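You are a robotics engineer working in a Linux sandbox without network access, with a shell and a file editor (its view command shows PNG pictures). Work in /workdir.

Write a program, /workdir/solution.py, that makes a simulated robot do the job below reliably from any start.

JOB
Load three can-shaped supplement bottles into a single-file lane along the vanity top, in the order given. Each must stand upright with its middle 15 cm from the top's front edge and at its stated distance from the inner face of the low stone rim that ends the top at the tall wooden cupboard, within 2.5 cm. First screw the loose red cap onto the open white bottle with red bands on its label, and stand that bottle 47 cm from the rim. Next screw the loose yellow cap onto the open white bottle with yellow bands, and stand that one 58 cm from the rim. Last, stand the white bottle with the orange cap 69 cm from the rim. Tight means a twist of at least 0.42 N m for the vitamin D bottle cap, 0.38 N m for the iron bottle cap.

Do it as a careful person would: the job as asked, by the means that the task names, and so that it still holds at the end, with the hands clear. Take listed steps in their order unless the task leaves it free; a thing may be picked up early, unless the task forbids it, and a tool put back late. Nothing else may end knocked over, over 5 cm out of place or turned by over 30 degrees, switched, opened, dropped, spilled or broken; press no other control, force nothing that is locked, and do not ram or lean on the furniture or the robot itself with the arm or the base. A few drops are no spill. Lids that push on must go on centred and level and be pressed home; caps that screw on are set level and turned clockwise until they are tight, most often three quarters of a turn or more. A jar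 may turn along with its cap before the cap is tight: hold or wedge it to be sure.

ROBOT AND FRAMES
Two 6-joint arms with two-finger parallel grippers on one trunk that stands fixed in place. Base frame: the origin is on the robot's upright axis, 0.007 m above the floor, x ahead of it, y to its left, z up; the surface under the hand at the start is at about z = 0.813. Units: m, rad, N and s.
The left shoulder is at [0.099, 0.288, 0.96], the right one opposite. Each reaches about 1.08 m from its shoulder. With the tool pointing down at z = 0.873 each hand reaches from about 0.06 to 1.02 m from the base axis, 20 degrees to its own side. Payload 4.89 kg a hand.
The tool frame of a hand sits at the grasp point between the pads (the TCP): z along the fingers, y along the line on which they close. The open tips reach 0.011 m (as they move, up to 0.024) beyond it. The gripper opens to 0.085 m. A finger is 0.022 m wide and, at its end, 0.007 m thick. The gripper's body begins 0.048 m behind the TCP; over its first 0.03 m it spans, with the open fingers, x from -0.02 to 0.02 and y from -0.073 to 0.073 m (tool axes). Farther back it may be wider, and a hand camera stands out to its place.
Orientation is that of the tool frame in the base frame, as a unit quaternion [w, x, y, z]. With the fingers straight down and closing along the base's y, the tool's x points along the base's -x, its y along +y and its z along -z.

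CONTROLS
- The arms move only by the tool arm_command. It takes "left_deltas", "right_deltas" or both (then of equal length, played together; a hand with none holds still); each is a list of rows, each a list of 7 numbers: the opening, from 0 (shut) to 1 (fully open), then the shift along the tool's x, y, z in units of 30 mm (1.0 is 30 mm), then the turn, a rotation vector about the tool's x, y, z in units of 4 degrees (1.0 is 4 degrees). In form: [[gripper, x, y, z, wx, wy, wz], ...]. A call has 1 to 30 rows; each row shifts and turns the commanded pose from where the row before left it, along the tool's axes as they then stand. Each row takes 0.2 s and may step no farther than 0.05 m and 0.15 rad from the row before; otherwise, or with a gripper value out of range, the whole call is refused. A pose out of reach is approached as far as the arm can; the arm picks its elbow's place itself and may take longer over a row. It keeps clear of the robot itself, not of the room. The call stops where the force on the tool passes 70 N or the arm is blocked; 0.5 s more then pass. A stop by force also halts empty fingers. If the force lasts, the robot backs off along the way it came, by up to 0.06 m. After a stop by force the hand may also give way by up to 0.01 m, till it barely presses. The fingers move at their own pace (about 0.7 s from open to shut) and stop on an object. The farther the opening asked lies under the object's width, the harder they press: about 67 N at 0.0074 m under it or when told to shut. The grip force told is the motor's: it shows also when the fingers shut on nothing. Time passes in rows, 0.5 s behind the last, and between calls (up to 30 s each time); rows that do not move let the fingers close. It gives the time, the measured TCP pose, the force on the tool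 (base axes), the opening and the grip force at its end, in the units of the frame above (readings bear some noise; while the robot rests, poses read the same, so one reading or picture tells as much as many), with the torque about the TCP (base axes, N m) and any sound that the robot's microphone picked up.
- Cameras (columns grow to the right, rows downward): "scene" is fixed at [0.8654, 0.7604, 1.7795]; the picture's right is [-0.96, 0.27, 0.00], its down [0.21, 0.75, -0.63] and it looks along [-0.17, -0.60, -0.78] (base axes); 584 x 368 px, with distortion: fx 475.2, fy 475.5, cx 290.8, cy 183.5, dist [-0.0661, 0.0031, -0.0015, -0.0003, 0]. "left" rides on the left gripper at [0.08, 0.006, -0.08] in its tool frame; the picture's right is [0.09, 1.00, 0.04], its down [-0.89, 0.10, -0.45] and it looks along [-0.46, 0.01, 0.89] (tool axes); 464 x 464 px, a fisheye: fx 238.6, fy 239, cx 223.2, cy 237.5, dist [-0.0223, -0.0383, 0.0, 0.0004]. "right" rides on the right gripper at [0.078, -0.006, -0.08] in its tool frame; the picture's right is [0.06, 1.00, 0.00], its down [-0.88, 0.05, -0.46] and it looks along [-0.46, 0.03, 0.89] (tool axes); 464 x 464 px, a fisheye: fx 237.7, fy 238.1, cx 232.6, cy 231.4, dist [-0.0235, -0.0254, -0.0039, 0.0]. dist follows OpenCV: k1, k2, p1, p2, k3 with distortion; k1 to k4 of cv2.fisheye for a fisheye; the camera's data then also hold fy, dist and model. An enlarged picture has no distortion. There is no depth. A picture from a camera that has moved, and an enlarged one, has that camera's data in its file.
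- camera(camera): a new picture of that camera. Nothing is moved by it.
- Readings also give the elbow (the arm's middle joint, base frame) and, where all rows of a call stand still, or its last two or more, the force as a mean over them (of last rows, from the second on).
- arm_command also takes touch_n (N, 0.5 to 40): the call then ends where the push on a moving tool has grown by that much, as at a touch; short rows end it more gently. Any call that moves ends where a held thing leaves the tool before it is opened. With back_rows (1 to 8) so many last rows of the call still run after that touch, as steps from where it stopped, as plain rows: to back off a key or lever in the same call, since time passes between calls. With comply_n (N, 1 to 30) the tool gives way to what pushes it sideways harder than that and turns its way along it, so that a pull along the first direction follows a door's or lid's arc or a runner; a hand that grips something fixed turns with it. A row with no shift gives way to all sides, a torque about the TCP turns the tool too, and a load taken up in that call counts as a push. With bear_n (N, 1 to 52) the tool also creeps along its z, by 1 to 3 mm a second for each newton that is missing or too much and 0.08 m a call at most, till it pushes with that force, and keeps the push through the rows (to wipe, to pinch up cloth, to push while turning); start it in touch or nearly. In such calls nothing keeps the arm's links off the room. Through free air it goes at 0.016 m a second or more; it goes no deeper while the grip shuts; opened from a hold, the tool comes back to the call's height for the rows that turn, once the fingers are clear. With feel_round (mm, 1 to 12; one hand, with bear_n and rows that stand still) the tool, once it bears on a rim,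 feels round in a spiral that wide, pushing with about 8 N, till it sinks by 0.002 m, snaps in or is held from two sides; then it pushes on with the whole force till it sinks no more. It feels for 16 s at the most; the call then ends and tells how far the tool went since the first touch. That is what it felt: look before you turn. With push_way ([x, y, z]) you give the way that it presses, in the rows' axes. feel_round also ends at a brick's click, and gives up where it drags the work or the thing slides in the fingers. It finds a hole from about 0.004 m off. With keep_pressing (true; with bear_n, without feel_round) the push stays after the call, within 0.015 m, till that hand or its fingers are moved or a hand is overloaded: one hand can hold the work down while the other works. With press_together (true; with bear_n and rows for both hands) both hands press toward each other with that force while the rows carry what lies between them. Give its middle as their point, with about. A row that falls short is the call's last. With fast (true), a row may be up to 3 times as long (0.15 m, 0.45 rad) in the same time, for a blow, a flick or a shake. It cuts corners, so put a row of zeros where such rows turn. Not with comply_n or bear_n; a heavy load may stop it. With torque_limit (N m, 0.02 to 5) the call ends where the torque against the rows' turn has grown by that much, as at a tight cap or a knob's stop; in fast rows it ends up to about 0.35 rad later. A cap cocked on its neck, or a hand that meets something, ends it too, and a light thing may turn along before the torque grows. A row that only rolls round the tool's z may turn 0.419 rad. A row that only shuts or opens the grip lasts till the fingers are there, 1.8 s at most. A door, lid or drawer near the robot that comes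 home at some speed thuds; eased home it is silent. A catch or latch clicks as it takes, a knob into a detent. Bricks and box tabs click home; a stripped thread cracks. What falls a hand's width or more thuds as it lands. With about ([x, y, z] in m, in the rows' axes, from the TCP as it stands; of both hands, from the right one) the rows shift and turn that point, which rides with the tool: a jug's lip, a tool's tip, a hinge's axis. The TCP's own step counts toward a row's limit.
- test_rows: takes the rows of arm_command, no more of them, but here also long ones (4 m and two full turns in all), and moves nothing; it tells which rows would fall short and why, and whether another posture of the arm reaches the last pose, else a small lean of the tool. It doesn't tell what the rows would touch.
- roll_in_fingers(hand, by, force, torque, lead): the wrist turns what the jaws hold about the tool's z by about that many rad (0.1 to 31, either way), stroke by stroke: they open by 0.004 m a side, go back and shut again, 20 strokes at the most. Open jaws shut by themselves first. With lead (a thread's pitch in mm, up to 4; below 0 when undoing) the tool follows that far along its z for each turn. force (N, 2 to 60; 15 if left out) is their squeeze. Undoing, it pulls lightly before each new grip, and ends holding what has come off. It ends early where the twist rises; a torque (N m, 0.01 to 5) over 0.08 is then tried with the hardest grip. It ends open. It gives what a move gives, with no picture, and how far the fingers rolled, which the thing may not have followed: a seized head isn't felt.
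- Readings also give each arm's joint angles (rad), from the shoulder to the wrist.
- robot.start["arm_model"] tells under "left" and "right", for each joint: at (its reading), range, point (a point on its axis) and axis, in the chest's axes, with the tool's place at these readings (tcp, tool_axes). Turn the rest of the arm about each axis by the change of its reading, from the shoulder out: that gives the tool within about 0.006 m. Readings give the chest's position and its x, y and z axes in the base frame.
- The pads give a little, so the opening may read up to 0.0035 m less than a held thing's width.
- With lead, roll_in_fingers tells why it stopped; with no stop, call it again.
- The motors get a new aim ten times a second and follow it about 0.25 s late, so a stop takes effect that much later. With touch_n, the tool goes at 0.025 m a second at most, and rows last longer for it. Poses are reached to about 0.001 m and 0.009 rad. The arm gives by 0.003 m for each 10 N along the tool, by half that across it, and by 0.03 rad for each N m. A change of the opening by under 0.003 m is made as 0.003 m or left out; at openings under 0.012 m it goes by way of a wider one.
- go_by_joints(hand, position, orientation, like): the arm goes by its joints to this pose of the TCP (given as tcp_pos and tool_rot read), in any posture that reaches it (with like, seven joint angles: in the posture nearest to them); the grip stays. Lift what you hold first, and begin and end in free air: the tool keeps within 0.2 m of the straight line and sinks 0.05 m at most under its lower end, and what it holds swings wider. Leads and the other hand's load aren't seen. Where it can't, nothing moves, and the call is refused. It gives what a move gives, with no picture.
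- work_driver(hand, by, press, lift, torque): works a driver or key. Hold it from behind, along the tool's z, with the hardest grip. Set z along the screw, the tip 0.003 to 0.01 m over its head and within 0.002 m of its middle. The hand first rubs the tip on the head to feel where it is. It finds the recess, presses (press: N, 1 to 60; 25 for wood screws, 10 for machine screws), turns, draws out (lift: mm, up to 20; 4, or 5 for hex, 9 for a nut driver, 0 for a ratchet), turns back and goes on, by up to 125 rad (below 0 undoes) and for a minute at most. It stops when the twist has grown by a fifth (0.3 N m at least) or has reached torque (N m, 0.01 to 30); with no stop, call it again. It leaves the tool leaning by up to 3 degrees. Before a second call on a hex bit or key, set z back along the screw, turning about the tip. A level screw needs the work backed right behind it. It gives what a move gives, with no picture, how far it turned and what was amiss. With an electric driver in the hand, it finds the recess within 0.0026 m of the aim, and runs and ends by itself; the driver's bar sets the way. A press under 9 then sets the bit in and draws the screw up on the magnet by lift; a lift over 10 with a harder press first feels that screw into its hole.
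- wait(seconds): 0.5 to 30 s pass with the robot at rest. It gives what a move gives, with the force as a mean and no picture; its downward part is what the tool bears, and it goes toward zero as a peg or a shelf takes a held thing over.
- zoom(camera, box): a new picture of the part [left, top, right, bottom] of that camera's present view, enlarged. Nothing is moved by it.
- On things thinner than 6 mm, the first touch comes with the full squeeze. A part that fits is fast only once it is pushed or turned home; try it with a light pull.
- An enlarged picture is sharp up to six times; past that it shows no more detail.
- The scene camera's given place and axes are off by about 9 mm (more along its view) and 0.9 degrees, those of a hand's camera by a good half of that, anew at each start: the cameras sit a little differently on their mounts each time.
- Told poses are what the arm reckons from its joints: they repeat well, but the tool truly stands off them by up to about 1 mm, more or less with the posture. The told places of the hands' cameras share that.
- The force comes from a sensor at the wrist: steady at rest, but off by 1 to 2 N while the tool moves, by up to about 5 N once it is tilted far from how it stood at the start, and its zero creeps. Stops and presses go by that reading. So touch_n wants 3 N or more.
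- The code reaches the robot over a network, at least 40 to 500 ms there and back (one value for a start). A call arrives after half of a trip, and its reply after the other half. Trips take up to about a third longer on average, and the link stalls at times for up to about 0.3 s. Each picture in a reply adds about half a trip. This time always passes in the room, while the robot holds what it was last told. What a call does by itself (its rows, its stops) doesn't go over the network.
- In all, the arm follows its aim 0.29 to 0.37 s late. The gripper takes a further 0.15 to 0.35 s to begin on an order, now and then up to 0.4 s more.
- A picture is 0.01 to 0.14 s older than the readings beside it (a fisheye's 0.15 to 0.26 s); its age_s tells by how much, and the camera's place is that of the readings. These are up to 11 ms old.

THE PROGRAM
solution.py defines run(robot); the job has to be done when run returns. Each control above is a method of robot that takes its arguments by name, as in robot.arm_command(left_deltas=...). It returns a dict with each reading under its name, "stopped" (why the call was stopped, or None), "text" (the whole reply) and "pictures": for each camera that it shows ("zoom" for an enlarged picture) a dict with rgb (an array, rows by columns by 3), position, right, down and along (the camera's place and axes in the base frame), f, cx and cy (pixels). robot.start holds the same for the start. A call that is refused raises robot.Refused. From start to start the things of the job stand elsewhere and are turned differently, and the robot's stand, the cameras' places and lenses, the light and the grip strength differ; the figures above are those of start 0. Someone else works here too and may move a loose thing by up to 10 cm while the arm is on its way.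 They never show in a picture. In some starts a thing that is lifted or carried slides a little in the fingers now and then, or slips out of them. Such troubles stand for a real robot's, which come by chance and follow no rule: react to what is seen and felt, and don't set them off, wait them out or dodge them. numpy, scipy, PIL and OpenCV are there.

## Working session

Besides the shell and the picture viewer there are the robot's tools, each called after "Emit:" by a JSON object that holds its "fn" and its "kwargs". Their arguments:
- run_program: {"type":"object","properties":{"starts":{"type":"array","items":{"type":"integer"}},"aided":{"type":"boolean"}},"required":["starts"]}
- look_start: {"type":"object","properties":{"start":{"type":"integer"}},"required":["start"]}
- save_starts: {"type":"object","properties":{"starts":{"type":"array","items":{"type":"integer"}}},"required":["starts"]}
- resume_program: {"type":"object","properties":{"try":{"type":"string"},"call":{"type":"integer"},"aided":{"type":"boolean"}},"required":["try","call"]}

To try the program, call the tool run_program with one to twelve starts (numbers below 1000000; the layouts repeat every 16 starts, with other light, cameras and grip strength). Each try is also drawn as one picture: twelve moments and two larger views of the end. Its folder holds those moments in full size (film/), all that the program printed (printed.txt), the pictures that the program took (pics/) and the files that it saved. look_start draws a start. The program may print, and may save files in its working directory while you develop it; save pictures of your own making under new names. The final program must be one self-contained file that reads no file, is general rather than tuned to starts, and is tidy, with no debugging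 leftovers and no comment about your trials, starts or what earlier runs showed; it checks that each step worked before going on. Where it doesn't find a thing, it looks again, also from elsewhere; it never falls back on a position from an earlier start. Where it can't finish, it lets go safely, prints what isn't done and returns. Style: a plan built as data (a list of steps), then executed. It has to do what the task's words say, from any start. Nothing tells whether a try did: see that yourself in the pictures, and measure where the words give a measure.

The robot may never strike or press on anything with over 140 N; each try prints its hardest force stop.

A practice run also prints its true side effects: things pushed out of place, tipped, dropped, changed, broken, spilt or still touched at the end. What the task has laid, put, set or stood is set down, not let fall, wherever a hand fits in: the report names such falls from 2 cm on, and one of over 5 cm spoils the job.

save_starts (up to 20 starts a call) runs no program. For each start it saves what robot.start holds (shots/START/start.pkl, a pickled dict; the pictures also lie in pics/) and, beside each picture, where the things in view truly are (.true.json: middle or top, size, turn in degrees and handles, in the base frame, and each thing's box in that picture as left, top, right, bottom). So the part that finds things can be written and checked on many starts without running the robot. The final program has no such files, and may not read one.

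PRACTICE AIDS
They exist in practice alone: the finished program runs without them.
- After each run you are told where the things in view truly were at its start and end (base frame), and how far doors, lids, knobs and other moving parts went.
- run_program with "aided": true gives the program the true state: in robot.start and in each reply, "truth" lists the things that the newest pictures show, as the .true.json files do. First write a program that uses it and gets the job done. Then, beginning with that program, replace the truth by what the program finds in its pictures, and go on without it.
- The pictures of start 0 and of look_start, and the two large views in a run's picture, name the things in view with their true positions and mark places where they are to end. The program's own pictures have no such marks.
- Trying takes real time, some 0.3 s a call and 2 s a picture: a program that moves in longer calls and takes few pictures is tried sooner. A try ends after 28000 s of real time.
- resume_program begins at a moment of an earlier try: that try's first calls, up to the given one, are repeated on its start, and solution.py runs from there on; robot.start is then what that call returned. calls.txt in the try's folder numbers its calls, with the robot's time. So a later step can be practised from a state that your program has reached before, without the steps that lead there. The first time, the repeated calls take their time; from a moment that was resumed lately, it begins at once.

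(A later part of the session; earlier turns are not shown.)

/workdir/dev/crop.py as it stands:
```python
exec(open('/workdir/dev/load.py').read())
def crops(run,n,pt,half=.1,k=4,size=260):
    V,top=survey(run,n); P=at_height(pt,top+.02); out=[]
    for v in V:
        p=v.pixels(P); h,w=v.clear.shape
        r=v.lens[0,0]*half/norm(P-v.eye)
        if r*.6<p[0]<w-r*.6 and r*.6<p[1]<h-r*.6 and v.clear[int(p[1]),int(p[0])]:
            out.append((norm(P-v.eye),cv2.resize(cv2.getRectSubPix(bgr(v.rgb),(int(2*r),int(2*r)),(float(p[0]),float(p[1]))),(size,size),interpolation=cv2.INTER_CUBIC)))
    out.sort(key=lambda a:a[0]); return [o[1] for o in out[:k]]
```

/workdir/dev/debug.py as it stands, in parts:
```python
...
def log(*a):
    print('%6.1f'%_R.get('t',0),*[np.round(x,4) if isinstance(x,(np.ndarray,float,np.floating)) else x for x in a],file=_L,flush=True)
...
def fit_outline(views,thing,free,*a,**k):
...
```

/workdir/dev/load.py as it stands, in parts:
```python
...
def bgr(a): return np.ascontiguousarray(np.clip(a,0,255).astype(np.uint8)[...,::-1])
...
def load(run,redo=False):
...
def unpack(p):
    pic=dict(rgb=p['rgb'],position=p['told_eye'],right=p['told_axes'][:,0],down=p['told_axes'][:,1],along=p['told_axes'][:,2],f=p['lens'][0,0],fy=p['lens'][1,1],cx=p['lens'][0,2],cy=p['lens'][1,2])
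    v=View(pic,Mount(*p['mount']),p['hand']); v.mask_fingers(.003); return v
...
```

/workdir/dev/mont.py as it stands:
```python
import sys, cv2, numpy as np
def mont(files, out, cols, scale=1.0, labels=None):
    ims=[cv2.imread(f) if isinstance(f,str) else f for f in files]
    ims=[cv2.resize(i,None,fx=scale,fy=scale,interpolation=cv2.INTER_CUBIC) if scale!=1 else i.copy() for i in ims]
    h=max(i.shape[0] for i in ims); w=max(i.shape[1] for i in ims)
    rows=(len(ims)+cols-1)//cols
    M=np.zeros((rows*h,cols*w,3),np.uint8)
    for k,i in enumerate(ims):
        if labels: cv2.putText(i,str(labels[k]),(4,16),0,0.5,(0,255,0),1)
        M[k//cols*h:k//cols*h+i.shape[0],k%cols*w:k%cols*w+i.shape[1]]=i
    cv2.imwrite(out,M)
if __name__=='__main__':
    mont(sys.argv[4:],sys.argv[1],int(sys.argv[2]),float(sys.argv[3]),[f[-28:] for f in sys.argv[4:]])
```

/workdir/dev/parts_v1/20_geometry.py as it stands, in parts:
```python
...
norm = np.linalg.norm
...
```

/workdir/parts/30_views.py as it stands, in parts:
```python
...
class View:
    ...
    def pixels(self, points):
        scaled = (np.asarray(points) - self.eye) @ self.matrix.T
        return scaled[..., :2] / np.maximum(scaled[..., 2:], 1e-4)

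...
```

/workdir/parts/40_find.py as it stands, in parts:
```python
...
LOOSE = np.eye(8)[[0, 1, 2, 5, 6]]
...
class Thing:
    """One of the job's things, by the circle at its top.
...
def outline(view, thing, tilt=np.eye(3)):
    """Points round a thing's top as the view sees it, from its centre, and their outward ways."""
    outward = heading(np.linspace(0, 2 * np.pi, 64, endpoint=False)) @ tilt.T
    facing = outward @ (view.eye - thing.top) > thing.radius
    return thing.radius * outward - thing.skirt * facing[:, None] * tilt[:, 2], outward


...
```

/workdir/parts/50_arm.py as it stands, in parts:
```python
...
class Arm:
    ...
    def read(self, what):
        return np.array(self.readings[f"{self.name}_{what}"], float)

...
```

Emit:
{"fn": "run_program", "kwargs": {"starts": [19,34,21,23,38,47]}}

```text
start 19: the program ran to its end; ended at 1156 s after 575 calls; force stops 0; side effects: none; picture: runs/017_start19/film.png
truly, at the start (base frame, m): iron bottle middle [0.586, 0.219, 0.853], turned -108.0 degrees; middle of the vanity top top [0.812, 0.187, 0.813], turned -85.0 degrees; vitamin D bottle middle [0.562, 0.352, 0.857], turned -3.0 degrees; vitamin C bottle middle [0.949, 0.019, 0.85], turned -81.0 degrees; cough syrup cap middle [0.532, -0.22, 0.901], turned -164.0 degrees; antacid flip lid middle [0.584, -0.257, 0.934], turned to -0.0 degrees (shut 0.0, open 165.0); antacid bottle cap middle [0.584, -0.257, 0.926], turned -115.0 degrees; cough syrup bottle middle [0.532, -0.22, 0.86], turned -164.0 degrees; antacid bottle middle [0.584, -0.257, 0.871], turned -115.0 degrees; cream carton scrap middle [0.572, -0.351, 0.878], turned 12.0 degrees; caplet blister middle [0.57, -0.351, 0.874], turned -82.0 degrees;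 caplet blister middle [0.573, -0.35, 0.86], turned -69.0 degrees; caplet blister middle [0.564, -0.358, 0.867], turned -76.0 degrees; caplet blister middle [0.574, -0.348, 0.853], turned -93.0 degrees; saline packet middle [0.675, -0.345, 0.867], turned 101.0 degrees; green carton flap middle [0.812, -0.032, 0.822], turned to 62.0 degrees (shut 0.0, open 95.0)
truly, at the end (base frame, m): iron bottle middle [0.645, -0.138, 0.853], turned -107.0 degrees; middle of the vanity top top [0.812, 0.187, 0.813], turned -85.0 degrees; vitamin D bottle middle [0.636, -0.028, 0.857], turned -6.0 degrees; vitamin C bottle middle [0.627, 0.081, 0.85], turned -97.0 degrees; antacid flip lid middle [0.584, -0.257, 0.934], turned to -0.0 degrees (shut 0.0, open 165.0); antacid bottle cap middle [0.584, -0.257, 0.926], turned -115.0 degrees; cream carton scrap middle [0.572, -0.351, 0.878], turned 12.0 degrees; caplet blister middle [0.57, -0.351, 0.874], turned -82.0 degrees; caplet blister middle [0.564, -0.358, 0.867], turned -76.0 degrees; cough syrup cap middle [0.532, -0.22, 0.901], turned -164.0 degrees; caplet blister middle [0.573, -0.35, 0.86], turned -69.0 degrees; cotton swab middle [0.571, -0.422, 0.852], turned -79.0 degrees; caplet blister middle [0.574, -0.348, 0.853], turned -93.0 degrees; cold sore gel tube middle [0.589, -0.417, 0.855], turned 10.0 degrees; antacid bottle middle [0.584, -0.257, 0.871], turned -115.0 degrees; softgel blister middle [0.598, -0.492, 0.853], turned -86.0 degrees
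truly, parts that move: antacid flip lid turns from 0 (shut) to 165 (open) degrees: -0 at the start, -0 to -0 on the way, -0 at the end; green carton flap turns from 0 (shut) to 95 (open) degrees: 62 at the start, 62 to 62 on the way, 62 at the end; thermometer key slides from 0 (shut) to 2 (open) mm: -0 at the start, -0 to -0 on the way, -0 at the end; print key slides from 0 (shut) to 2 (open) mm: -0 at the start, -0 to -0 on the way, -0 at the end; next name key slides from 0 (shut) to 2 (open) mm: -0 at the start, -0 to -0 on the way, -0 at the end; printer power key slides from 0 (shut) to 2 (open) mm: -0 at the start, -0 to -0 on the way, -0 at the end; tape cover turns from 0 (shut) to 115 (open) degrees: -0 at the start, -0 to -0 on the way, -0 at the end; Monday lid turns from 0 (shut) to 125 (open) degrees: -0 at the start, -0 to -0 on the way, -0 at the end
fault drop3_red_cap
Setback: the red cap slipped out of the fingers.
Done: screw the red cap onto the bottle with red bands.
Done: stand that bottle 47 cm from the rim.
fault neck0_yellow_cap
Setback: the yellow cap is not where it was.
Done: screw the yellow cap onto the bottle with yellow bands.
Done: stand that bottle 58 cm from the rim.
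Done: stand the bottle with the orange cap 69 cm from the rim.
All three bottles stand capped in the lane.

start 34: the program ran to its end; ended at 2027 s after 969 calls; force stops 0; side effects: none; picture: runs/017_start34/film.png
truly, at the start (base frame, m): iron bottle middle [0.586, 0.006, 0.856], turned 84.0 degrees; middle of the vanity top top [0.866, -0.026, 0.816], turned -96.0 degrees; vitamin D bottle middle [0.62, 0.142, 0.86], turned 127.0 degrees; vitamin C bottle middle [0.966, -0.213, 0.854], turned -96.0 degrees; antacid flip lid middle [0.564, -0.421, 0.937], turned to -0.0 degrees (shut 0.0, open 165.0); antacid bottle cap middle [0.565, -0.421, 0.93], turned -153.0 degrees; cough syrup cap middle [0.517, -0.375, 0.905], turned -126.0 degrees; antacid bottle middle [0.565, -0.421, 0.875], turned -153.0 degrees; cough syrup bottle middle [0.517, -0.375, 0.863], turned -126.0 degrees; cream carton scrap middle [0.528, -0.509, 0.882], turned 1.0 degrees; caplet blister middle [0.526, -0.508, 0.878], turned -93.0 degrees; saline packet middle [0.631, -0.522, 0.87], turned 90.0 degrees; saline packet middle [0.631, -0.526, 0.868], turned 90.0 degrees; caplet blister middle [0.529, -0.508, 0.864], turned -80.0 degrees; caplet blister middle [0.519, -0.514, 0.871], turned -87.0 degrees; caplet blister middle [0.53, -0.506, 0.856], turned -104.0 degrees
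truly, at the end (base frame, m): iron bottle middle [0.64, -0.315, 0.856], turned 82.0 degrees; middle of the vanity top top [0.866, -0.026, 0.816], turned -96.0 degrees; vitamin D bottle middle [0.621, 0.143, 0.86], turned 132.0 degrees; vitamin C bottle middle [0.966, -0.213, 0.854], turned -96.0 degrees; vitamin D bottle cap middle [0.621, 0.143, 0.905], turned 35.0 degrees; print key middle [0.867, 0.184, 0.861], slid to -0.0 (shut 0.0, open 0.002); next name key middle [0.873, 0.218, 0.861], slid to -0.0 (shut 0.0, open 0.002); printer power key middle [0.879, 0.251, 0.861], slid to -0.0 (shut 0.0, open 0.002); thermometer key middle [0.814, -0.009, 0.827], slid to -0.0 (shut 0.0, open 0.002); label printer middle [0.925, 0.19, 0.838], turned -100.0 degrees; digital thermometer middle [0.807, -0.054, 0.822], turned -99.0 degrees; tape cover middle [0.97, 0.2, 0.861], turned to -0.0 degrees (shut 0.0, open 115.0); white tape cassette middle [0.967, 0.2, 0.848], turned -100.0 degrees; teaspoon middle [0.936, 0.357, 0.824], turned -22.0 degrees; tumbler middle [0.878, 0.472, 0.861], turned -93.0 degrees; left drawer middle [0.736, 0.393, 0.67], slid to 0.0 (shut 0.0, open 0.34)
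truly, parts that move: antacid flip lid turns from 0 (shut) to 165 (open) degrees: -0 at the start, -0 to -0 on the way, -0 at the end; scale tare button slides from 0 (shut) to 2 (open) mm: -0 at the start, -0 to -0 on the way, -0 at the end; printer power key slides from 0 (shut) to 2 (open) mm: -0 at the start, -0 to -0 on the way, -0 at the end; next name key slides from 0 (shut) to 2 (open) mm: -0 at the start, -0 to -0 on the way, -0 at the end; print key slides from 0 (shut) to 2 (open) mm: -0 at the start, -0 to -0 on the way, -0 at the end; thermometer key slides from 0 (shut) to 2 (open) mm: -0 at the start, -0 to -0 on the way, -0 at the end; tape cover turns from 0 (shut) to 115 (open) degrees: -0 at the start, -0 to -0 on the way, -0 at the end; Monday lid turns from 0 (shut) to 125 (open) degrees: -0 at the start, -0 to -0 on the way, -0 at the end
fault neck1_red_cap
Setback: the red cap is not where it was.
Setback: the left hand did not get its grip.
Setback: the left hand was held up: it fell short.
Setback: the red cap is not where it was.
Setback: the red cap is not where it was.
Done: screw the red cap onto the bottle with red bands.
Done: stand that bottle 47 cm from the rim.
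fault neck2_yellow_cap
Setback: the yellow cap is not where it was.
Setback: the cap did not go over the neck.
Not done: screw the yellow cap onto the bottle with yellow bands.
Not done: stand that bottle 58 cm from the rim.
Not done: stand the bottle with the orange cap 69 cm from the rim.

start 21: the program ran to its end; ended at 1464 s after 757 calls; force stops 0; side effects: none; picture: runs/017_start21/film.png
truly, at the start (base frame, m): iron bottle middle [0.57, 0.12, 0.859], turned -80.0 degrees; middle of the vanity top top [0.815, 0.052, 0.819], turned -92.0 degrees; vitamin D bottle middle [0.569, 0.034, 0.863], turned -64.0 degrees; vitamin C bottle middle [0.923, -0.12, 0.857], turned -92.0 degrees; cough syrup cap middle [0.492, -0.316, 0.908], turned -103.0 degrees; antacid flip lid middle [0.544, -0.368, 0.94], turned to -0.0 degrees (shut 0.0, open 165.0); antacid bottle cap middle [0.545, -0.368, 0.933], turned -148.0 degrees; cough syrup bottle middle [0.492, -0.316, 0.866], turned -103.0 degrees; antacid bottle middle [0.545, -0.368, 0.878], turned -148.0 degrees; softgel blister middle [0.718, -0.158, 0.823], turned -62.0 degrees; vitamin D bottle cap middle [0.691, 0.206, 0.826], turned -71.0 degrees; cream carton scrap middle [0.513, -0.454, 0.885], turned 6.0 degrees; caplet blister middle [0.514, -0.452, 0.866], turned -76.0 degrees; caplet blister middle [0.504, -0.459, 0.873], turned -83.0 degrees; caplet blister middle [0.515, -0.45, 0.859], turned -100.0 degrees; saline packet middle [0.617, -0.459, 0.873], turned 95.0 degrees
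truly, at the end (base frame, m): iron bottle middle [0.61, -0.251, 0.859], turned -108.0 degrees; middle of the vanity top top [0.815, 0.052, 0.819], turned -92.0 degrees; vitamin D bottle middle [0.615, -0.141, 0.863], turned -67.0 degrees; vitamin C bottle middle [0.614, -0.033, 0.857], turned -77.0 degrees; antacid flip lid middle [0.544, -0.368, 0.94], turned to -0.0 degrees (shut 0.0, open 165.0); antacid bottle cap middle [0.545, -0.368, 0.933], turned -148.0 degrees; cough syrup cap middle [0.492, -0.316, 0.908], turned -103.0 degrees; cream carton scrap middle [0.513, -0.454, 0.885], turned 6.0 degrees; caplet blister middle [0.504, -0.459, 0.873], turned -83.0 degrees; caplet blister middle [0.514, -0.452, 0.866], turned -76.0 degrees; caplet blister middle [0.515, -0.45, 0.859], turned -100.0 degrees; cough syrup bottle middle [0.492, -0.316, 0.866], turned -103.0 degrees; antacid bottle middle [0.545, -0.368, 0.878], turned -148.0 degrees; cold sore gel tube middle [0.522, -0.521, 0.862], turned 3.0 degrees; medicine organizer case middle [0.563, -0.525, 0.87], turned -86.0 degrees; cold tablet packet middle [0.571, -0.563, 0.883], turned -87.0 degrees
truly, parts that move: antacid flip lid turns from 0 (shut) to 165 (open) degrees: -0 at the start, -0 to -0 on the way, -0 at the end; printer power key slides from 0 (shut) to 2 (open) mm: -0 at the start, -0 to -0 on the way, -0 at the end; scale tare button slides from 0 (shut) to 2 (open) mm: -0 at the start, -0 to -0 on the way, -0 at the end; next name key slides from 0 (shut) to 2 (open) mm: -0 at the start, -0 to -0 on the way, -0 at the end; print key slides from 0 (shut) to 2 (open) mm: -0 at the start, -0 to -0 on the way, -0 at the end; tape cover turns from 0 (shut) to 115 (open) degrees: -0 at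 the start, -0 to -0 on the way, -0 at the end; thermometer key slides from 0 (shut) to 2 (open) mm: -0 at the start, -0 to -0 on the way, -0 at the end; Monday lid turns from 0 (shut) to 125 (open) degrees: -0 at the start, -0 to -0 on the way, -0 at the end
fault neck2_red_cap
Setback: the red cap is not where it was.
Done: screw the red cap onto the bottle with red bands.
Done: stand that bottle 47 cm from the rim.
fault neck1_yellow_cap
Setback: the yellow cap is not where it was.
Done: screw the yellow cap onto the bottle with yellow bands.
Done: stand that bottle 58 cm from the rim.
fault lay_orange_bottle
laid [ 0.6189303  -0.03026888  0.86916261] 119.99999999999999
Setback: laid.
All three bottles stand capped in the lane.

start 23: the program ran to its end; ended at 1252 s after 633 calls; force stops 0; side effects: vitamin d tab tipped; vitamin d tab tipped; picture: runs/017_start23/film.png
truly, at the start (base frame, m): iron bottle middle [0.632, 0.184, 0.859], turned 133.0 degrees; middle of the vanity top top [0.841, 0.145, 0.819], turned -88.0 degrees; vitamin D bottle middle [0.643, 0.422, 0.863], turned 59.0 degrees; vitamin C bottle middle [0.952, -0.039, 0.857], turned -90.0 degrees; cough syrup cap middle [0.543, -0.245, 0.908], turned -93.0 degrees; antacid flip lid middle [0.579, -0.298, 0.94], turned to -0.0 degrees (shut 0.0, open 165.0); antacid bottle cap middle [0.579, -0.298, 0.933], turned -125.0 degrees; cough syrup bottle middle [0.543, -0.245, 0.866], turned -93.0 degrees; antacid bottle middle [0.579, -0.298, 0.878], turned -125.0 degrees; cream carton scrap middle [0.571, -0.379, 0.885], turned 9.0 degrees; caplet blister middle [0.563, -0.385, 0.873], turned -79.0 degrees; caplet blister middle [0.573, -0.378, 0.866], turned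 -72.0 degrees; caplet blister middle [0.574, -0.376, 0.859], turned -96.0 degrees; printer power key middle [0.79, 0.384, 0.864], slid to -0.0 (shut 0.0, open 0.002); saline packet middle [0.675, -0.378, 0.873], turned 98.0 degrees; next name key middle [0.811, 0.357, 0.864], slid to -0.0 (shut 0.0, open 0.002)
truly, at the end (base frame, m): iron bottle middle [0.657, -0.174, 0.859], turned 131.0 degrees; middle of the vanity top top [0.841, 0.145, 0.819], turned -88.0 degrees; vitamin D bottle middle [0.648, -0.062, 0.863], turned 42.0 degrees; vitamin C bottle middle [0.65, 0.046, 0.857], turned -106.0 degrees; antacid flip lid middle [0.579, -0.298, 0.94], turned to -0.0 degrees (shut 0.0, open 165.0); antacid bottle cap middle [0.579, -0.298, 0.933], turned -125.0 degrees; cream carton scrap middle [0.571, -0.379, 0.885], turned 9.0 degrees; cough syrup cap middle [0.543, -0.245, 0.908], turned -93.0 degrees; caplet blister middle [0.563, -0.385, 0.873], turned -79.0 degrees; cold sore gel tube middle [0.585, -0.447, 0.862], turned 7.0 degrees; antacid bottle middle [0.579, -0.298, 0.878], turned -125.0 degrees; cough syrup bottle middle [0.543, -0.245, 0.866], turned -93.0 degrees; softgel blister middle [0.589, -0.521, 0.86], turned -89.0 degrees; cold tablet packet middle [0.636, -0.485, 0.883], turned -83.0 degrees; medicine organizer case middle [0.626, -0.447, 0.87], turned -82.0 degrees; spare organizer case lid middle [0.621, -0.441, 0.853], turned to -0.0 degrees (shut 0.0, open 180.0)
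truly, parts that move: antacid flip lid turns from 0 (shut) to 165 (open) degrees: -0 at the start, -0 to -0 on the way, -0 at the end; printer power key slides from 0 (shut) to 2 (open) mm: -0 at the start, -0 to -0 on the way, -0 at the end; next name key slides from 0 (shut) to 2 (open) mm: -0 at the start, -0 to -0 on the way, -0 at the end; thermometer key slides from 0 (shut) to 2 (open) mm: -0 at the start, -0 to -0 on the way, -0 at the end; tape cover turns from 0 (shut) to 115 (open) degrees: -0 at the start, -0 to -0 on the way, -0 at the end; print key slides from 0 (shut) to 2 (open) mm: -0 at the start, -0 to -0 on the way, -0 at the end; scale tare button slides from 0 (shut) to 2 (open) mm: -0 at the start, -0 to -0 on the way, -0 at the end; Monday lid turns from 0 (shut) to 125 (open) degrees: -0 at the start, -0 to -0 on the way, -0 at the end
Done: screw the red cap onto the bottle with red bands.
Done: stand that bottle 47 cm from the rim.
Done: screw the yellow cap onto the bottle with yellow bands.
fault lay_yellow_bottle
laid [ 0.65297163 -0.06347144  0.86933132] 59.99999999999999
Setback: laid.
Done: stand the bottle with the orange cap 69 cm from the rim.
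All three bottles stand capped in the lane.

start 38: the program ran to its end; ended at 1447 s after 714 calls; force stops 0; side effects: none; picture: runs/017_start38/film.png
truly, at the start (base frame, m): 
truly, at the end (base frame, m): iron bottle middle [0.685, -0.275, 0.86], turned -79.0 degrees; middle of the vanity top top [0.886, 0.033, 0.82], turned -91.0 degrees; vitamin D bottle middle [0.687, -0.165, 0.864], turned -175.0 degrees; vitamin C bottle middle [0.689, -0.053, 0.858], turned 12.0 degrees; cough syrup cap middle [0.564, -0.344, 0.909], turned -115.0 degrees; antacid flip lid middle [0.621, -0.386, 0.941], turned to -0.0 degrees (shut 0.0, open 165.0); antacid bottle cap middle [0.621, -0.386, 0.934], turned -82.0 degrees; cream carton scrap middle [0.589, -0.477, 0.886], turned 6.0 degrees; caplet blister middle [0.588, -0.476, 0.882], turned -88.0 degrees; cough syrup bottle middle [0.564, -0.344, 0.867], turned -115.0 degrees; caplet blister middle [0.581, -0.482, 0.875], turned -82.0 degrees; caplet blister middle [0.591, -0.475, 0.868], turned -75.0 degrees; caplet blister middle [0.592, -0.473, 0.86], turned -99.0 degrees; antacid bottle middle [0.621, -0.386, 0.879], turned -82.0 degrees; gel tube cap middle [0.598, -0.512, 0.866], turned 4.0 degrees; cotton swab middle [0.581, -0.547, 0.859], turned -85.0 degrees
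truly, parts that move: antacid flip lid turns from 0 (shut) to 165 (open) degrees: -0 at the start, -0 to -0 on the way, -0 at the end; scale tare button slides from 0 (shut) to 2 (open) mm: -0 at the start, -0 to -0 on the way, -0 at the end; printer power key slides from 0 (shut) to 2 (open) mm: -0 at the start, -0 to -0 on the way, -0 at the end; print key slides from 0 (shut) to 2 (open) mm: -0 at the start, -0 to -0 on the way, -0 at the end; next name key slides from 0 (shut) to 2 (open) mm: -0 at the start, -0 to -0 on the way, -0 at the end; thermometer key slides from 0 (shut) to 2 (open) mm: -0 at the start, -0 to -0 on the way, -0 at the end; tape cover turns from 0 (shut) to 115 (open) degrees: -0 at the start, -0 to -0 on the way, -0 at the end; Monday lid turns from 0 (shut) to 125 (open) degrees: -0 at the start, -0 to -0 on the way, -0 at the end
fault flip
Setback: the red cap is not where it was.
Done: screw the red cap onto the bottle with red bands.
Done: stand that bottle 47 cm from the rim.
Done: screw the yellow cap onto the bottle with yellow bands.
Done: stand that bottle 58 cm from the rim.
Done: stand the bottle with the orange cap 69 cm from the rim.
All three bottles stand capped in the lane.

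start 47: the program ran to its end; ended at 779 s after 342 calls; force stops 0; side effects: none; picture: runs/017_start47/film.png
truly, at the start (base frame, m): iron bottle middle [0.544, 0.254, 0.863], turned 79.0 degrees; middle of the vanity top top [0.862, 0.055, 0.823], turned -90.0 degrees; vitamin D bottle middle [0.739, 0.0, 0.867], turned -133.0 degrees; vitamin C bottle middle [0.976, -0.112, 0.861], turned -82.0 degrees; antacid flip lid middle [0.608, -0.379, 0.944], turned to -0.0 degrees (shut 0.0, open 165.0); antacid bottle cap middle [0.608, -0.379, 0.937], turned -91.0 degrees; cough syrup cap middle [0.551, -0.341, 0.912], turned -176.0 degrees; iron tablet middle [0.552, 0.252, 0.833], turned 49.0 degrees; iron tablet middle [0.538, 0.248, 0.833], turned 49.0 degrees; iron tablet middle [0.542, 0.262, 0.833], turned 49.0 degrees; vitamin D bottle cap middle [0.738, 0.206, 0.83], turned -99.0 degrees; cough syrup bottle middle [0.551, -0.341, 0.87], turned -176.0 degrees; antacid bottle middle [0.608, -0.379, 0.882], turned -91.0 degrees; cream carton scrap middle [0.579, -0.462, 0.889], turned 8.0 degrees; iron bottle cap middle [0.748, 0.077, 0.83], turned -83.0 degrees; print key middle [0.851, 0.27, 0.868], slid to -0.0 (shut 0.0, open 0.002)
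truly, at the end (base frame, m): iron bottle middle [0.667, -0.257, 0.863], turned 79.0 degrees; middle of the vanity top top [0.862, 0.055, 0.823], turned -90.0 degrees; vitamin D bottle middle [0.669, -0.146, 0.867], turned -137.0 degrees; vitamin C bottle middle [0.667, -0.038, 0.861], turned -82.0 degrees; cough syrup cap middle [0.551, -0.341, 0.912], turned -176.0 degrees; antacid flip lid middle [0.608, -0.379, 0.944], turned to -0.0 degrees (shut 0.0, open 165.0); antacid bottle cap middle [0.608, -0.379, 0.937], turned -91.0 degrees; cream carton scrap middle [0.579, -0.462, 0.889], turned 8.0 degrees; caplet blister middle [0.571, -0.468, 0.877], turned -81.0 degrees; cough syrup bottle middle [0.551, -0.341, 0.87], turned -176.0 degrees; caplet blister middle [0.581, -0.46, 0.87], turned -74.0 degrees; caplet blister middle [0.582, -0.458, 0.863], turned -97.0 degrees; antacid bottle middle [0.608, -0.379, 0.882], turned -91.0 degrees; cold sore gel tube middle [0.591, -0.529, 0.866], turned 5.0 degrees; medicine organizer case middle [0.632, -0.531, 0.874], turned -84.0 degrees; spare organizer case lid middle [0.627, -0.525, 0.857], turned to -0.0 degrees (shut 0.0, open 180.0)
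truly, parts that move: antacid flip lid turns from 0 (shut) to 165 (open) degrees: -0 at the start, -0 to -0 on the way, -0 at the end; print key slides from 0 (shut) to 2 (open) mm: -0 at the start, -0 to -0 on the way, -0 at the end; spare organizer case lid turns from 0 (shut) to 180 (open) degrees: -0 at the start, -0 to -0 on the way, -0 at the end; scale tare button slides from 0 (shut) to 2 (open) mm: -0 at the start, -0 to -0 on the way, -0 at the end; printer power key slides from 0 (shut) to 2 (open) mm: -0 at the start, -0 to -0 on the way, -0 at the end; next name key slides from 0 (shut) to 2 (open) mm: -0 at the start, -0 to -0 on the way, -0 at the end; thermometer key slides from 0 (shut) to 2 (open) mm: -0 at the start, -0 to -0 on the way, -0 at the end; green carton flap turns from 0 (shut) to 95 (open) degrees: 62 at the start, 62 to 62 on the way, 62 at the end
Done: screw the red cap onto the bottle with red bands.
Done: stand that bottle 47 cm from the rim.
Done: screw the yellow cap onto the bottle with yellow bands.
Done: stand that bottle 58 cm from the rim.
Done: stand the bottle with the orange cap 69 cm from the rim.
All three bottles stand capped in the lane.
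```

```bash
cd /workdir && f=runs/017_start34/log.txt; grep ROOM $f | grep -o "'red cap.\{38\}\|'yellow bottle': ('closed.\{26\}"; grep -B3 "SETBACK" $f | cut -c1-140 | sed 's/ F \[.*\] Tz/ Tz/' | tail -34; grep "fit .* closed .* 2 4" $f | cut -c1-140; echo; grep -B2 "SETBACK" runs/017_start38/log.txt | cut -c1-140
```

```text
'red cap': ('cap', [0.751, 0.015, 0.829])} goa
'red cap': ('upturned', [0.597, 0.093, 0.828])
'red cap': ('upturned', [0.702, 0.074, 0.824])
'red cap': ('cap', [0.703, 0.078, 0.829])} goa
'red cap': ('cap', [0.701, 0.078, 0.829])} goa
'red cap': ('cap', [0.702, 0.077, 0.829])} goa
'yellow bottle': ('closed', [0.622, 0.144, 0.914]),
 253.2 #121 cih/ease/glide l [0.5857 0.0062 0.9436] o 0.0543 g 0.0 Tz -0.02 {'touch_n': 6} 
 255.0 #122 set_cap_on/cih/jaws l [0.5857 0.0062 0.9436] o 0.0384 g 0.1 Tz -0.01  
 255.0 fit 9 cap red 1 2 top [0.5792 0.0153 0.9318] d_mm [-6.1  9.9  0. ] r 0.0219 tilt 0.0 share 0.53
 255.0 SETBACK the red cap is not where it was
--
 518.6 #250 set_upright/grip/jaws l [0.7061 0.0667 0.8506] o 0.0505 g 4.7 Tz 0.09  
 520.4 #251 set_upright/grip/jaws l [0.7057 0.0674 0.8516] o 0.038 g 4.6 Tz 0.07  
 522.0 #252 set_upright/grip/jaws l [0.7054 0.0677 0.8521] o 0.0331 g 12.2 Tz 0.04  
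 522.0 SETBACK the left hand did not get its grip
 525.2 #253 let_go/withdraw/jaws l [0.7065 0.068  0.8537] o 0.0741 g 0.1 Tz 0.14  
 529.0 #254 let_go/withdraw/glide l [0.7026 0.0647 0.9927] o 0.0741 g 0.2 Tz 0.11  
 529.0 SETBACK the left hand was held up: it fell short
--
 969.5 #474 set_cap_on/ease/glide l [0.586  0.0063 0.9274] o 0.0437 g 39.2 Tz 0.01 {'touch_n': 6} 
 971.6 #475 set_cap_on/ease/glide l [0.5856 0.0047 0.9264] o 0.0437 g 38.3 Tz 0.02 {'touch_n': 6} 
 971.6 fit 25 cap red 1 2 top [0.5869 0.0043 0.9153] d_mm [ 1.6 -0.3  0. ] r 0.0219 tilt 0.0 share 0.59
 971.6 SETBACK the red cap is not where it was
--
1233.8 #602 set_cap_on/bear/bear l [0.5848 0.0055 0.9431] o 0.0437 g 39.9 Tz 0.02  
1236.5 #603 set_cap_on/ease/glide l [0.5854 0.0065 0.9271] o 0.0437 g 40.0 Tz 0.03 {'touch_n': 6} 
1236.5 fit 35 cap red 1 2 top [0.5869 0.0066 0.9161] d_mm [ 1.2 -0.   0. ] r 0.0218 tilt 0.0 share 0.58
1236.5 SETBACK the red cap is not where it was
--
1758.9 #848 cih/ease/glide l [0.6215 0.1428 0.9519] o 0.0581 g 0.0 Tz 0.01 {'touch_n': 6} 
1760.7 #849 set_cap_on/cih/jaws l [0.6215 0.1428 0.9519] o 0.0422 g 0.1 Tz 0.0  
1760.7 fit 61 cap yellow 1 2 top [0.6129 0.1532 0.9415] d_mm [-8.8 10.7  0. ] r 0.0241 tilt 0.0 share 0.71
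1760.7 SETBACK the yellow cap is not where it was
--
1973.3 #959 screw_on/take_over/seat r [0.6229 0.1444 0.9248] o 0.049 g 48.6 Tz 0.02 {'bear_n': 8} 
1990.3 #960 screw_on/take_over/seat r [0.6227 0.1466 0.9251] o 0.049 g 49.1 Tz -0.01 {'bear_n': 8, 'feel_round': 3} 
2007.4 #961 screw_on/take_over/seat r [0.621  0.1411 0.9252] o 0.049 g 48.6 Tz -0.02 {'bear_n': 8, 'feel_round': 6} 
2007.4 SETBACK the cap did not go over the neck
1963.2 fit 65 closed warm 2 4 top [0.6221 0.1441 0.9139] d_mm [-0.6 -1.3  0.3] r 0.0236 tilt 0.0 share 0.98

 645.4 #325 set_cap_on/ease/glide l [0.6704 0.1342 0.9306] o 0.0432 g 41.3 F [0.4, -0.2, 0.8] Tz 0.02 {'touch_n': 6} 
 645.4 fit 11 cap red 1 2 top [0.6716 0.1322 0.9195] d_mm [ 0.8 -1.1  0. ] r 0.0218 tilt 0.0 share 0.61
 645.4 SETBACK the red cap is not where it was
```

```bash
cd /workdir && f=runs/017_start34/log.txt; grep -B14 "did not get its grip" $f | cut -c1-125 | head -12; grep -B4 "#959" $f | cut -c1-125; grep "fit .* closed .* 2 4\|take_over" runs/017_start{19,21}/log.txt | grep -v "jaws\|glide" | cut -c24-150; cat > /tmp/a.py <<'EOF'
exec(open('/workdir/dev/crop.py').read())
ims=[cv2.resize(cv2.imread(f'/workdir/runs/017_start{s}/f0{n:02d}.jpg'),(260,260)) for s,n in ((34,24),(34,25),(34,35),(38,10),(38,11),(34,64),(34,65),(34,66))]
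ims+=crops('017_start34',2,(.702,.074),.05,2)
mont(ims,'/workdir/view/a.jpg',5)
EOF
python /tmp/a.py
```

```text
 488.9 #238 set_upright/ease/glide l [0.7022 0.0557 0.8412] o 0.0741 g 0.0 F [0.3, 1.5, 1.0] Tz 0.09 {'touch_n': 14} 
 490.9 #239 set_upright/ease/glide l [0.7026 0.0569 0.841 ] o 0.0741 g 0.1 F [0.1, 1.4, 0.8] Tz 0.11 {'touch_n': 14} 
 492.8 #240 set_upright/grip/jaws l [0.7027 0.0569 0.8411] o 0.049 g 0.0 F [0.3, 1.5, 0.9] Tz 0.09  
 494.9 #241 set_upright/grip/jaws l [0.7026 0.057  0.8412] o 0.0437 g 46.8 F [0.2, 1.4, 0.8] Tz 0.09  
 499.7 #242 set_upright/bear/bear l [0.6958 0.0293 0.8724] o 0.0437 g 46.8 F [0.5, -0.3, 0.0] Tz 0.03  
 503.6 #243 set_upright/set_down/touch l [0.6958 0.0296 0.8463] o 0.0437 g 46.6 F [0.1, -0.5, 1.3] Tz 0.02 {'touch_n': 4} STO
 506.6 #245 set_upright/set_down/jaws l [0.6958 0.0296 0.8463] o 0.0498 g 0.1 F [0.3, -0.6, 0.6] Tz 0.02  
 511.0 #246 set_upright/ease/glide l [0.7061 0.0665 0.8516] o 0.0498 g 0.3 F [0.4, 1.6, 3.2] Tz 0.09 {'touch_n': 14} 
 513.1 #247 set_upright/ease/glide l [0.7052 0.0667 0.8515] o 0.0498 g 0.6 F [0.8, 1.8, 7.6] Tz 0.06 {'touch_n': 14} 
 515.1 #248 set_upright/ease/glide l [0.7051 0.0667 0.851 ] o 0.0502 g 3.3 F [-1.3, 1.7, 16.4] Tz 0.07 {'touch_n': 14} 
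 517.1 #249 set_upright/ease/glide l [0.706  0.0667 0.8506] o 0.0505 g 4.7 F [-3.6, 0.6, 24.6] Tz 0.12 {'touch_n': 14} 
 518.6 #250 set_upright/grip/jaws l [0.7061 0.0667 0.8506] o 0.0505 g 4.7 F [-3.2, 0.7, 24.4] Tz 0.09  
1963.2 fit 65 closed warm 2 4 top [0.6221 0.1441 0.9139] d_mm [-0.6 -1.3  0.3] r 0.0236 tilt 0.0 share 0.98
1966.8 #956 take_over/ease/glide r [0.6226 0.1442 0.9247] o 0.0665 g 0.1 F [-0.7, 0.1, -0.3] Tz 0.04 {'touch_n': 6} 
1968.8 #957 take_over/grip/jaws r [0.6226 0.1443 0.9247] o 0.0524 g 0.1 F [-0.7, -0.1, 0.1] Tz 0.03  
1971.5 #958 take_over/grip/jaws r [0.6226 0.1443 0.925 ] o 0.049 g 49.3 F [-0.6, -0.2, 0.0] Tz 0.01  
1973.3 #959 screw_on/take_over/seat r [0.6229 0.1444 0.9248] o 0.049 g 48.6 F [-1.9, -1.4, 8.8] Tz 0.02 {'bear_n': 8} 
t: 924.5 fit 38 closed warm 2 4 top [0.5638 0.352  0.9084] d_mm [0.8 0.4 0.9] r 0.0241 tilt 0.0 share 1.0
t: 933.4 #469 screw_on/take_over/seat l [0.5643 0.3518 0.9199] o 0.0476 g 36.5 F [-1.2, -1.0, 7.4] Tz -0.02 {'bear_n': 8} 
t: 431.8 fit 13 closed red 2 4 top [0.5722 0.1198 0.9056] d_mm [-0.   1.4 -3. ] r 0.0221 tilt 0.0 share 1.0
t: 441.1 #234 screw_on/take_over/seat r [0.5721 0.1204 0.9179] o 0.044 g 24.4 F [-0.5, -1.1, 8.4] Tz 0.0 {'bear_n': 8} 
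t: 863.5 fit 34 closed warm 2 4 top [0.5684 0.0381 0.9169] d_mm [ 0.9  0.2 -0.5] r 0.0239 tilt 0.0 share 1.0
t: 872.3 #454 screw_on/take_over/seat r [0.5688 0.0376 0.9278] o 0.0493 g 36.2 F [-0.3, -2.0, 9.4] Tz 0.01 {'bear_n': 8} 
```

View /workdir/view/a.jpg

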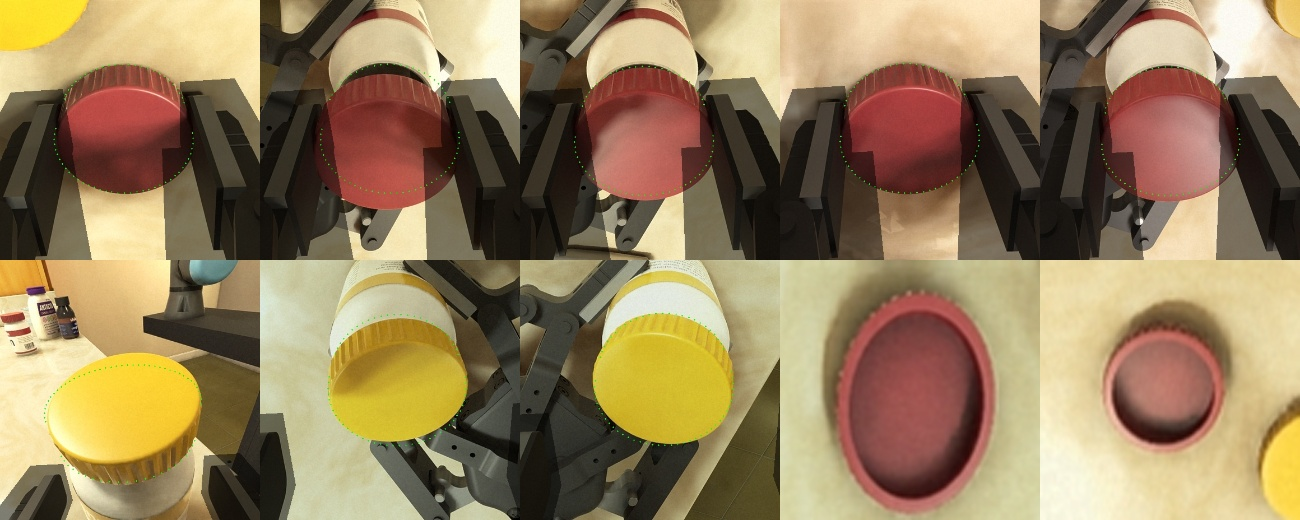

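```bash
cd /workdir && cat > /tmp/a.py <<'EOF'
exec(open('/workdir/dev/load.py').read())
import re
ims=[]
for d in sorted(glob.glob('runs/01[2-7]*')):
    L=open(d+'/log.txt').read().split('\n'); s=''
    for a,b in zip(L,L[1:]):
        m=re.search(r'fit (\d+) cap',b)
        if m and ('set_cap_on/ease' in a or 'set_cap_on/bear' in a):
            n=int(m[1]); res=[]
            for k in(n-1,n):
                P,t,_=pickle.load(open(d+'/f%03d.pkl'%k,'rb')); v=unpack(P[0]); v.clear[:]=1; t=Thing(**t); pos,ax,_=v.hand
                if res: t.top=pos+ax@res[0][0]
                f,tilt,sh=fit_outline([v],t,LOOSE,.008)
                res.append((ax.T@(f.top-pos),ax.T@Rotation.from_matrix(tilt).as_rotvec(),sh))
            dd=(res[1][0]-res[0][0])*1000; dt=np.degrees(res[1][1]-res[0][1])[:2]
            if norm(dd)>1.3 or norm(dt)>2 or min(res[0][2],res[1][2])<.8:
                print(d[5:],n,dd.round(1),dt.round(1),'shares %.2f %.2f'%(res[0][2],res[1][2]),'z0 %.1f'%(res[0][0][2]*1000))
                im=bgr(v.rgb).copy()
                for p in v.pixels(f.top+outline(v,f,tilt)[0]): cv2.circle(im,(int(p[0]),int(p[1])),2,(0,255,0),-1)
                ims.append(im)
            else: ims.append(np.r_[dd,dt,res[0][0]*1000,np.degrees(res[0][1][:2])])
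Q=np.array([i for i in ims if i.ndim==1]); print(len(Q),Q.mean(0).round(2),Q.std(0).round(2))
mont([i for i in ims if i.ndim==3],'view/a.jpg',5,.5)
EOF
python /tmp/a.py
```

```text
012_start15 20 [-0.2 -0.3 -6.3] [ 0.5 -0.6] shares 0.98 1.00 z0 10.9
012_start3 7 [ 1.   0.4 -1. ] [1.5 1.3] shares 1.00 0.98 z0 11.6
012_start4 7 [ 0.7  0.2 -0.2] [ 0.8 -3.3] shares 0.98 0.97 z0 10.3
012_start4 23 [ 1.6  1.2 -2.5] [5.3 1.5] shares 1.00 0.92 z0 11.3
012_start6 23 [ 0.5  0.3 -0.8] [ 2.4 -1.2] shares 0.92 0.95 z0 10.5
012_start7 7 [-0.2  0.1  1.1] [ 0.4 -3. ] shares 0.83 1.00 z0 10.6
012_start7 26 [ 0.7  0.6 -1. ] [1.2 0.2] shares 1.00 0.95 z0 10.7
013_start160 23 [ 0.8  0.6 -1.1] [0.5 0.1] shares 1.00 0.97 z0 10.7
013_start162 20 [ 0.6 -0.2 -1.4] [0.3 0.9] shares 1.00 0.95 z0 10.9
013_start172 20 [ 1.   0.5 -1.2] [1.9 0.2] shares 1.00 0.94 z0 11.0
013_start173 7 [ 0.7  0.2 -0.6] [ 0.9 -0.3] shares 0.70 0.98 z0 10.3
013_start2 20 [ 1.2  0.2 -1.5] [2.  0.9] shares 1.00 0.95 z0 11.6
015_start20 14 [ 0.3 -0.  -0.2] [ 2.3 -1.6] shares 0.98 1.00 z0 11.4
015_start20 30 [ 2.5  0.4 -8.2] [ 1.9 -1.1] shares 1.00 0.89 z0 11.0
015_start20 38 [ 0.1  0.2 -0.6] [ 2.  -0.6] shares 0.97 0.94 z0 9.8
016_start18 29 [1.1 0.1 0.3] [ 0.6 -4.7] shares 1.00 1.00 z0 10.4
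016_start19 71 [-0.3  0.3 -0.1] [ 2.  -0.6] shares 1.00 0.97 z0 10.2
016_start21 9 [-0.2  0.2 -0.4] [ 2.7 -0.7] shares 0.98 1.00 z0 10.0
016_start25 29 [ 0.3  0.4 -1.3] [2.6 1. ] shares 1.00 0.98 z0 11.7
016_start30 9 [-0.2  0.4 -0.3] [ 2.2 -1.5] shares 0.97 0.89 z0 10.5
017_start34 25 [ 5.   0.2 -4. ] [  6.2 -22.9] shares 1.00 0.97 z0 11.2
017_start34 35 [ 0.6  0.3 -2.2] [ 1.8 -3.7] shares 0.94 0.94 z0 11.1
017_start38 11 [ 0.5  0.3 -2.9] [ 0.5 -1.1] shares 0.98 1.00 z0 10.9
017_start38 21 [ 0.2  0.3 -0.1] [ 2.7 -1. ] shares 1.00 1.00 z0 10.9
017_start38 41 [-0.2  0.3 -0.4] [ 2.2 -1.2] shares 0.98 0.95 z0 10.7
32 [ 0.15  0.1  -0.35  0.52 -0.28  0.05  0.16 11.25 -0.26 -0.77] [0.28 0.25 0.47 0.65 0.73 0.54 0.27 0.53 0.3  0.51]
```

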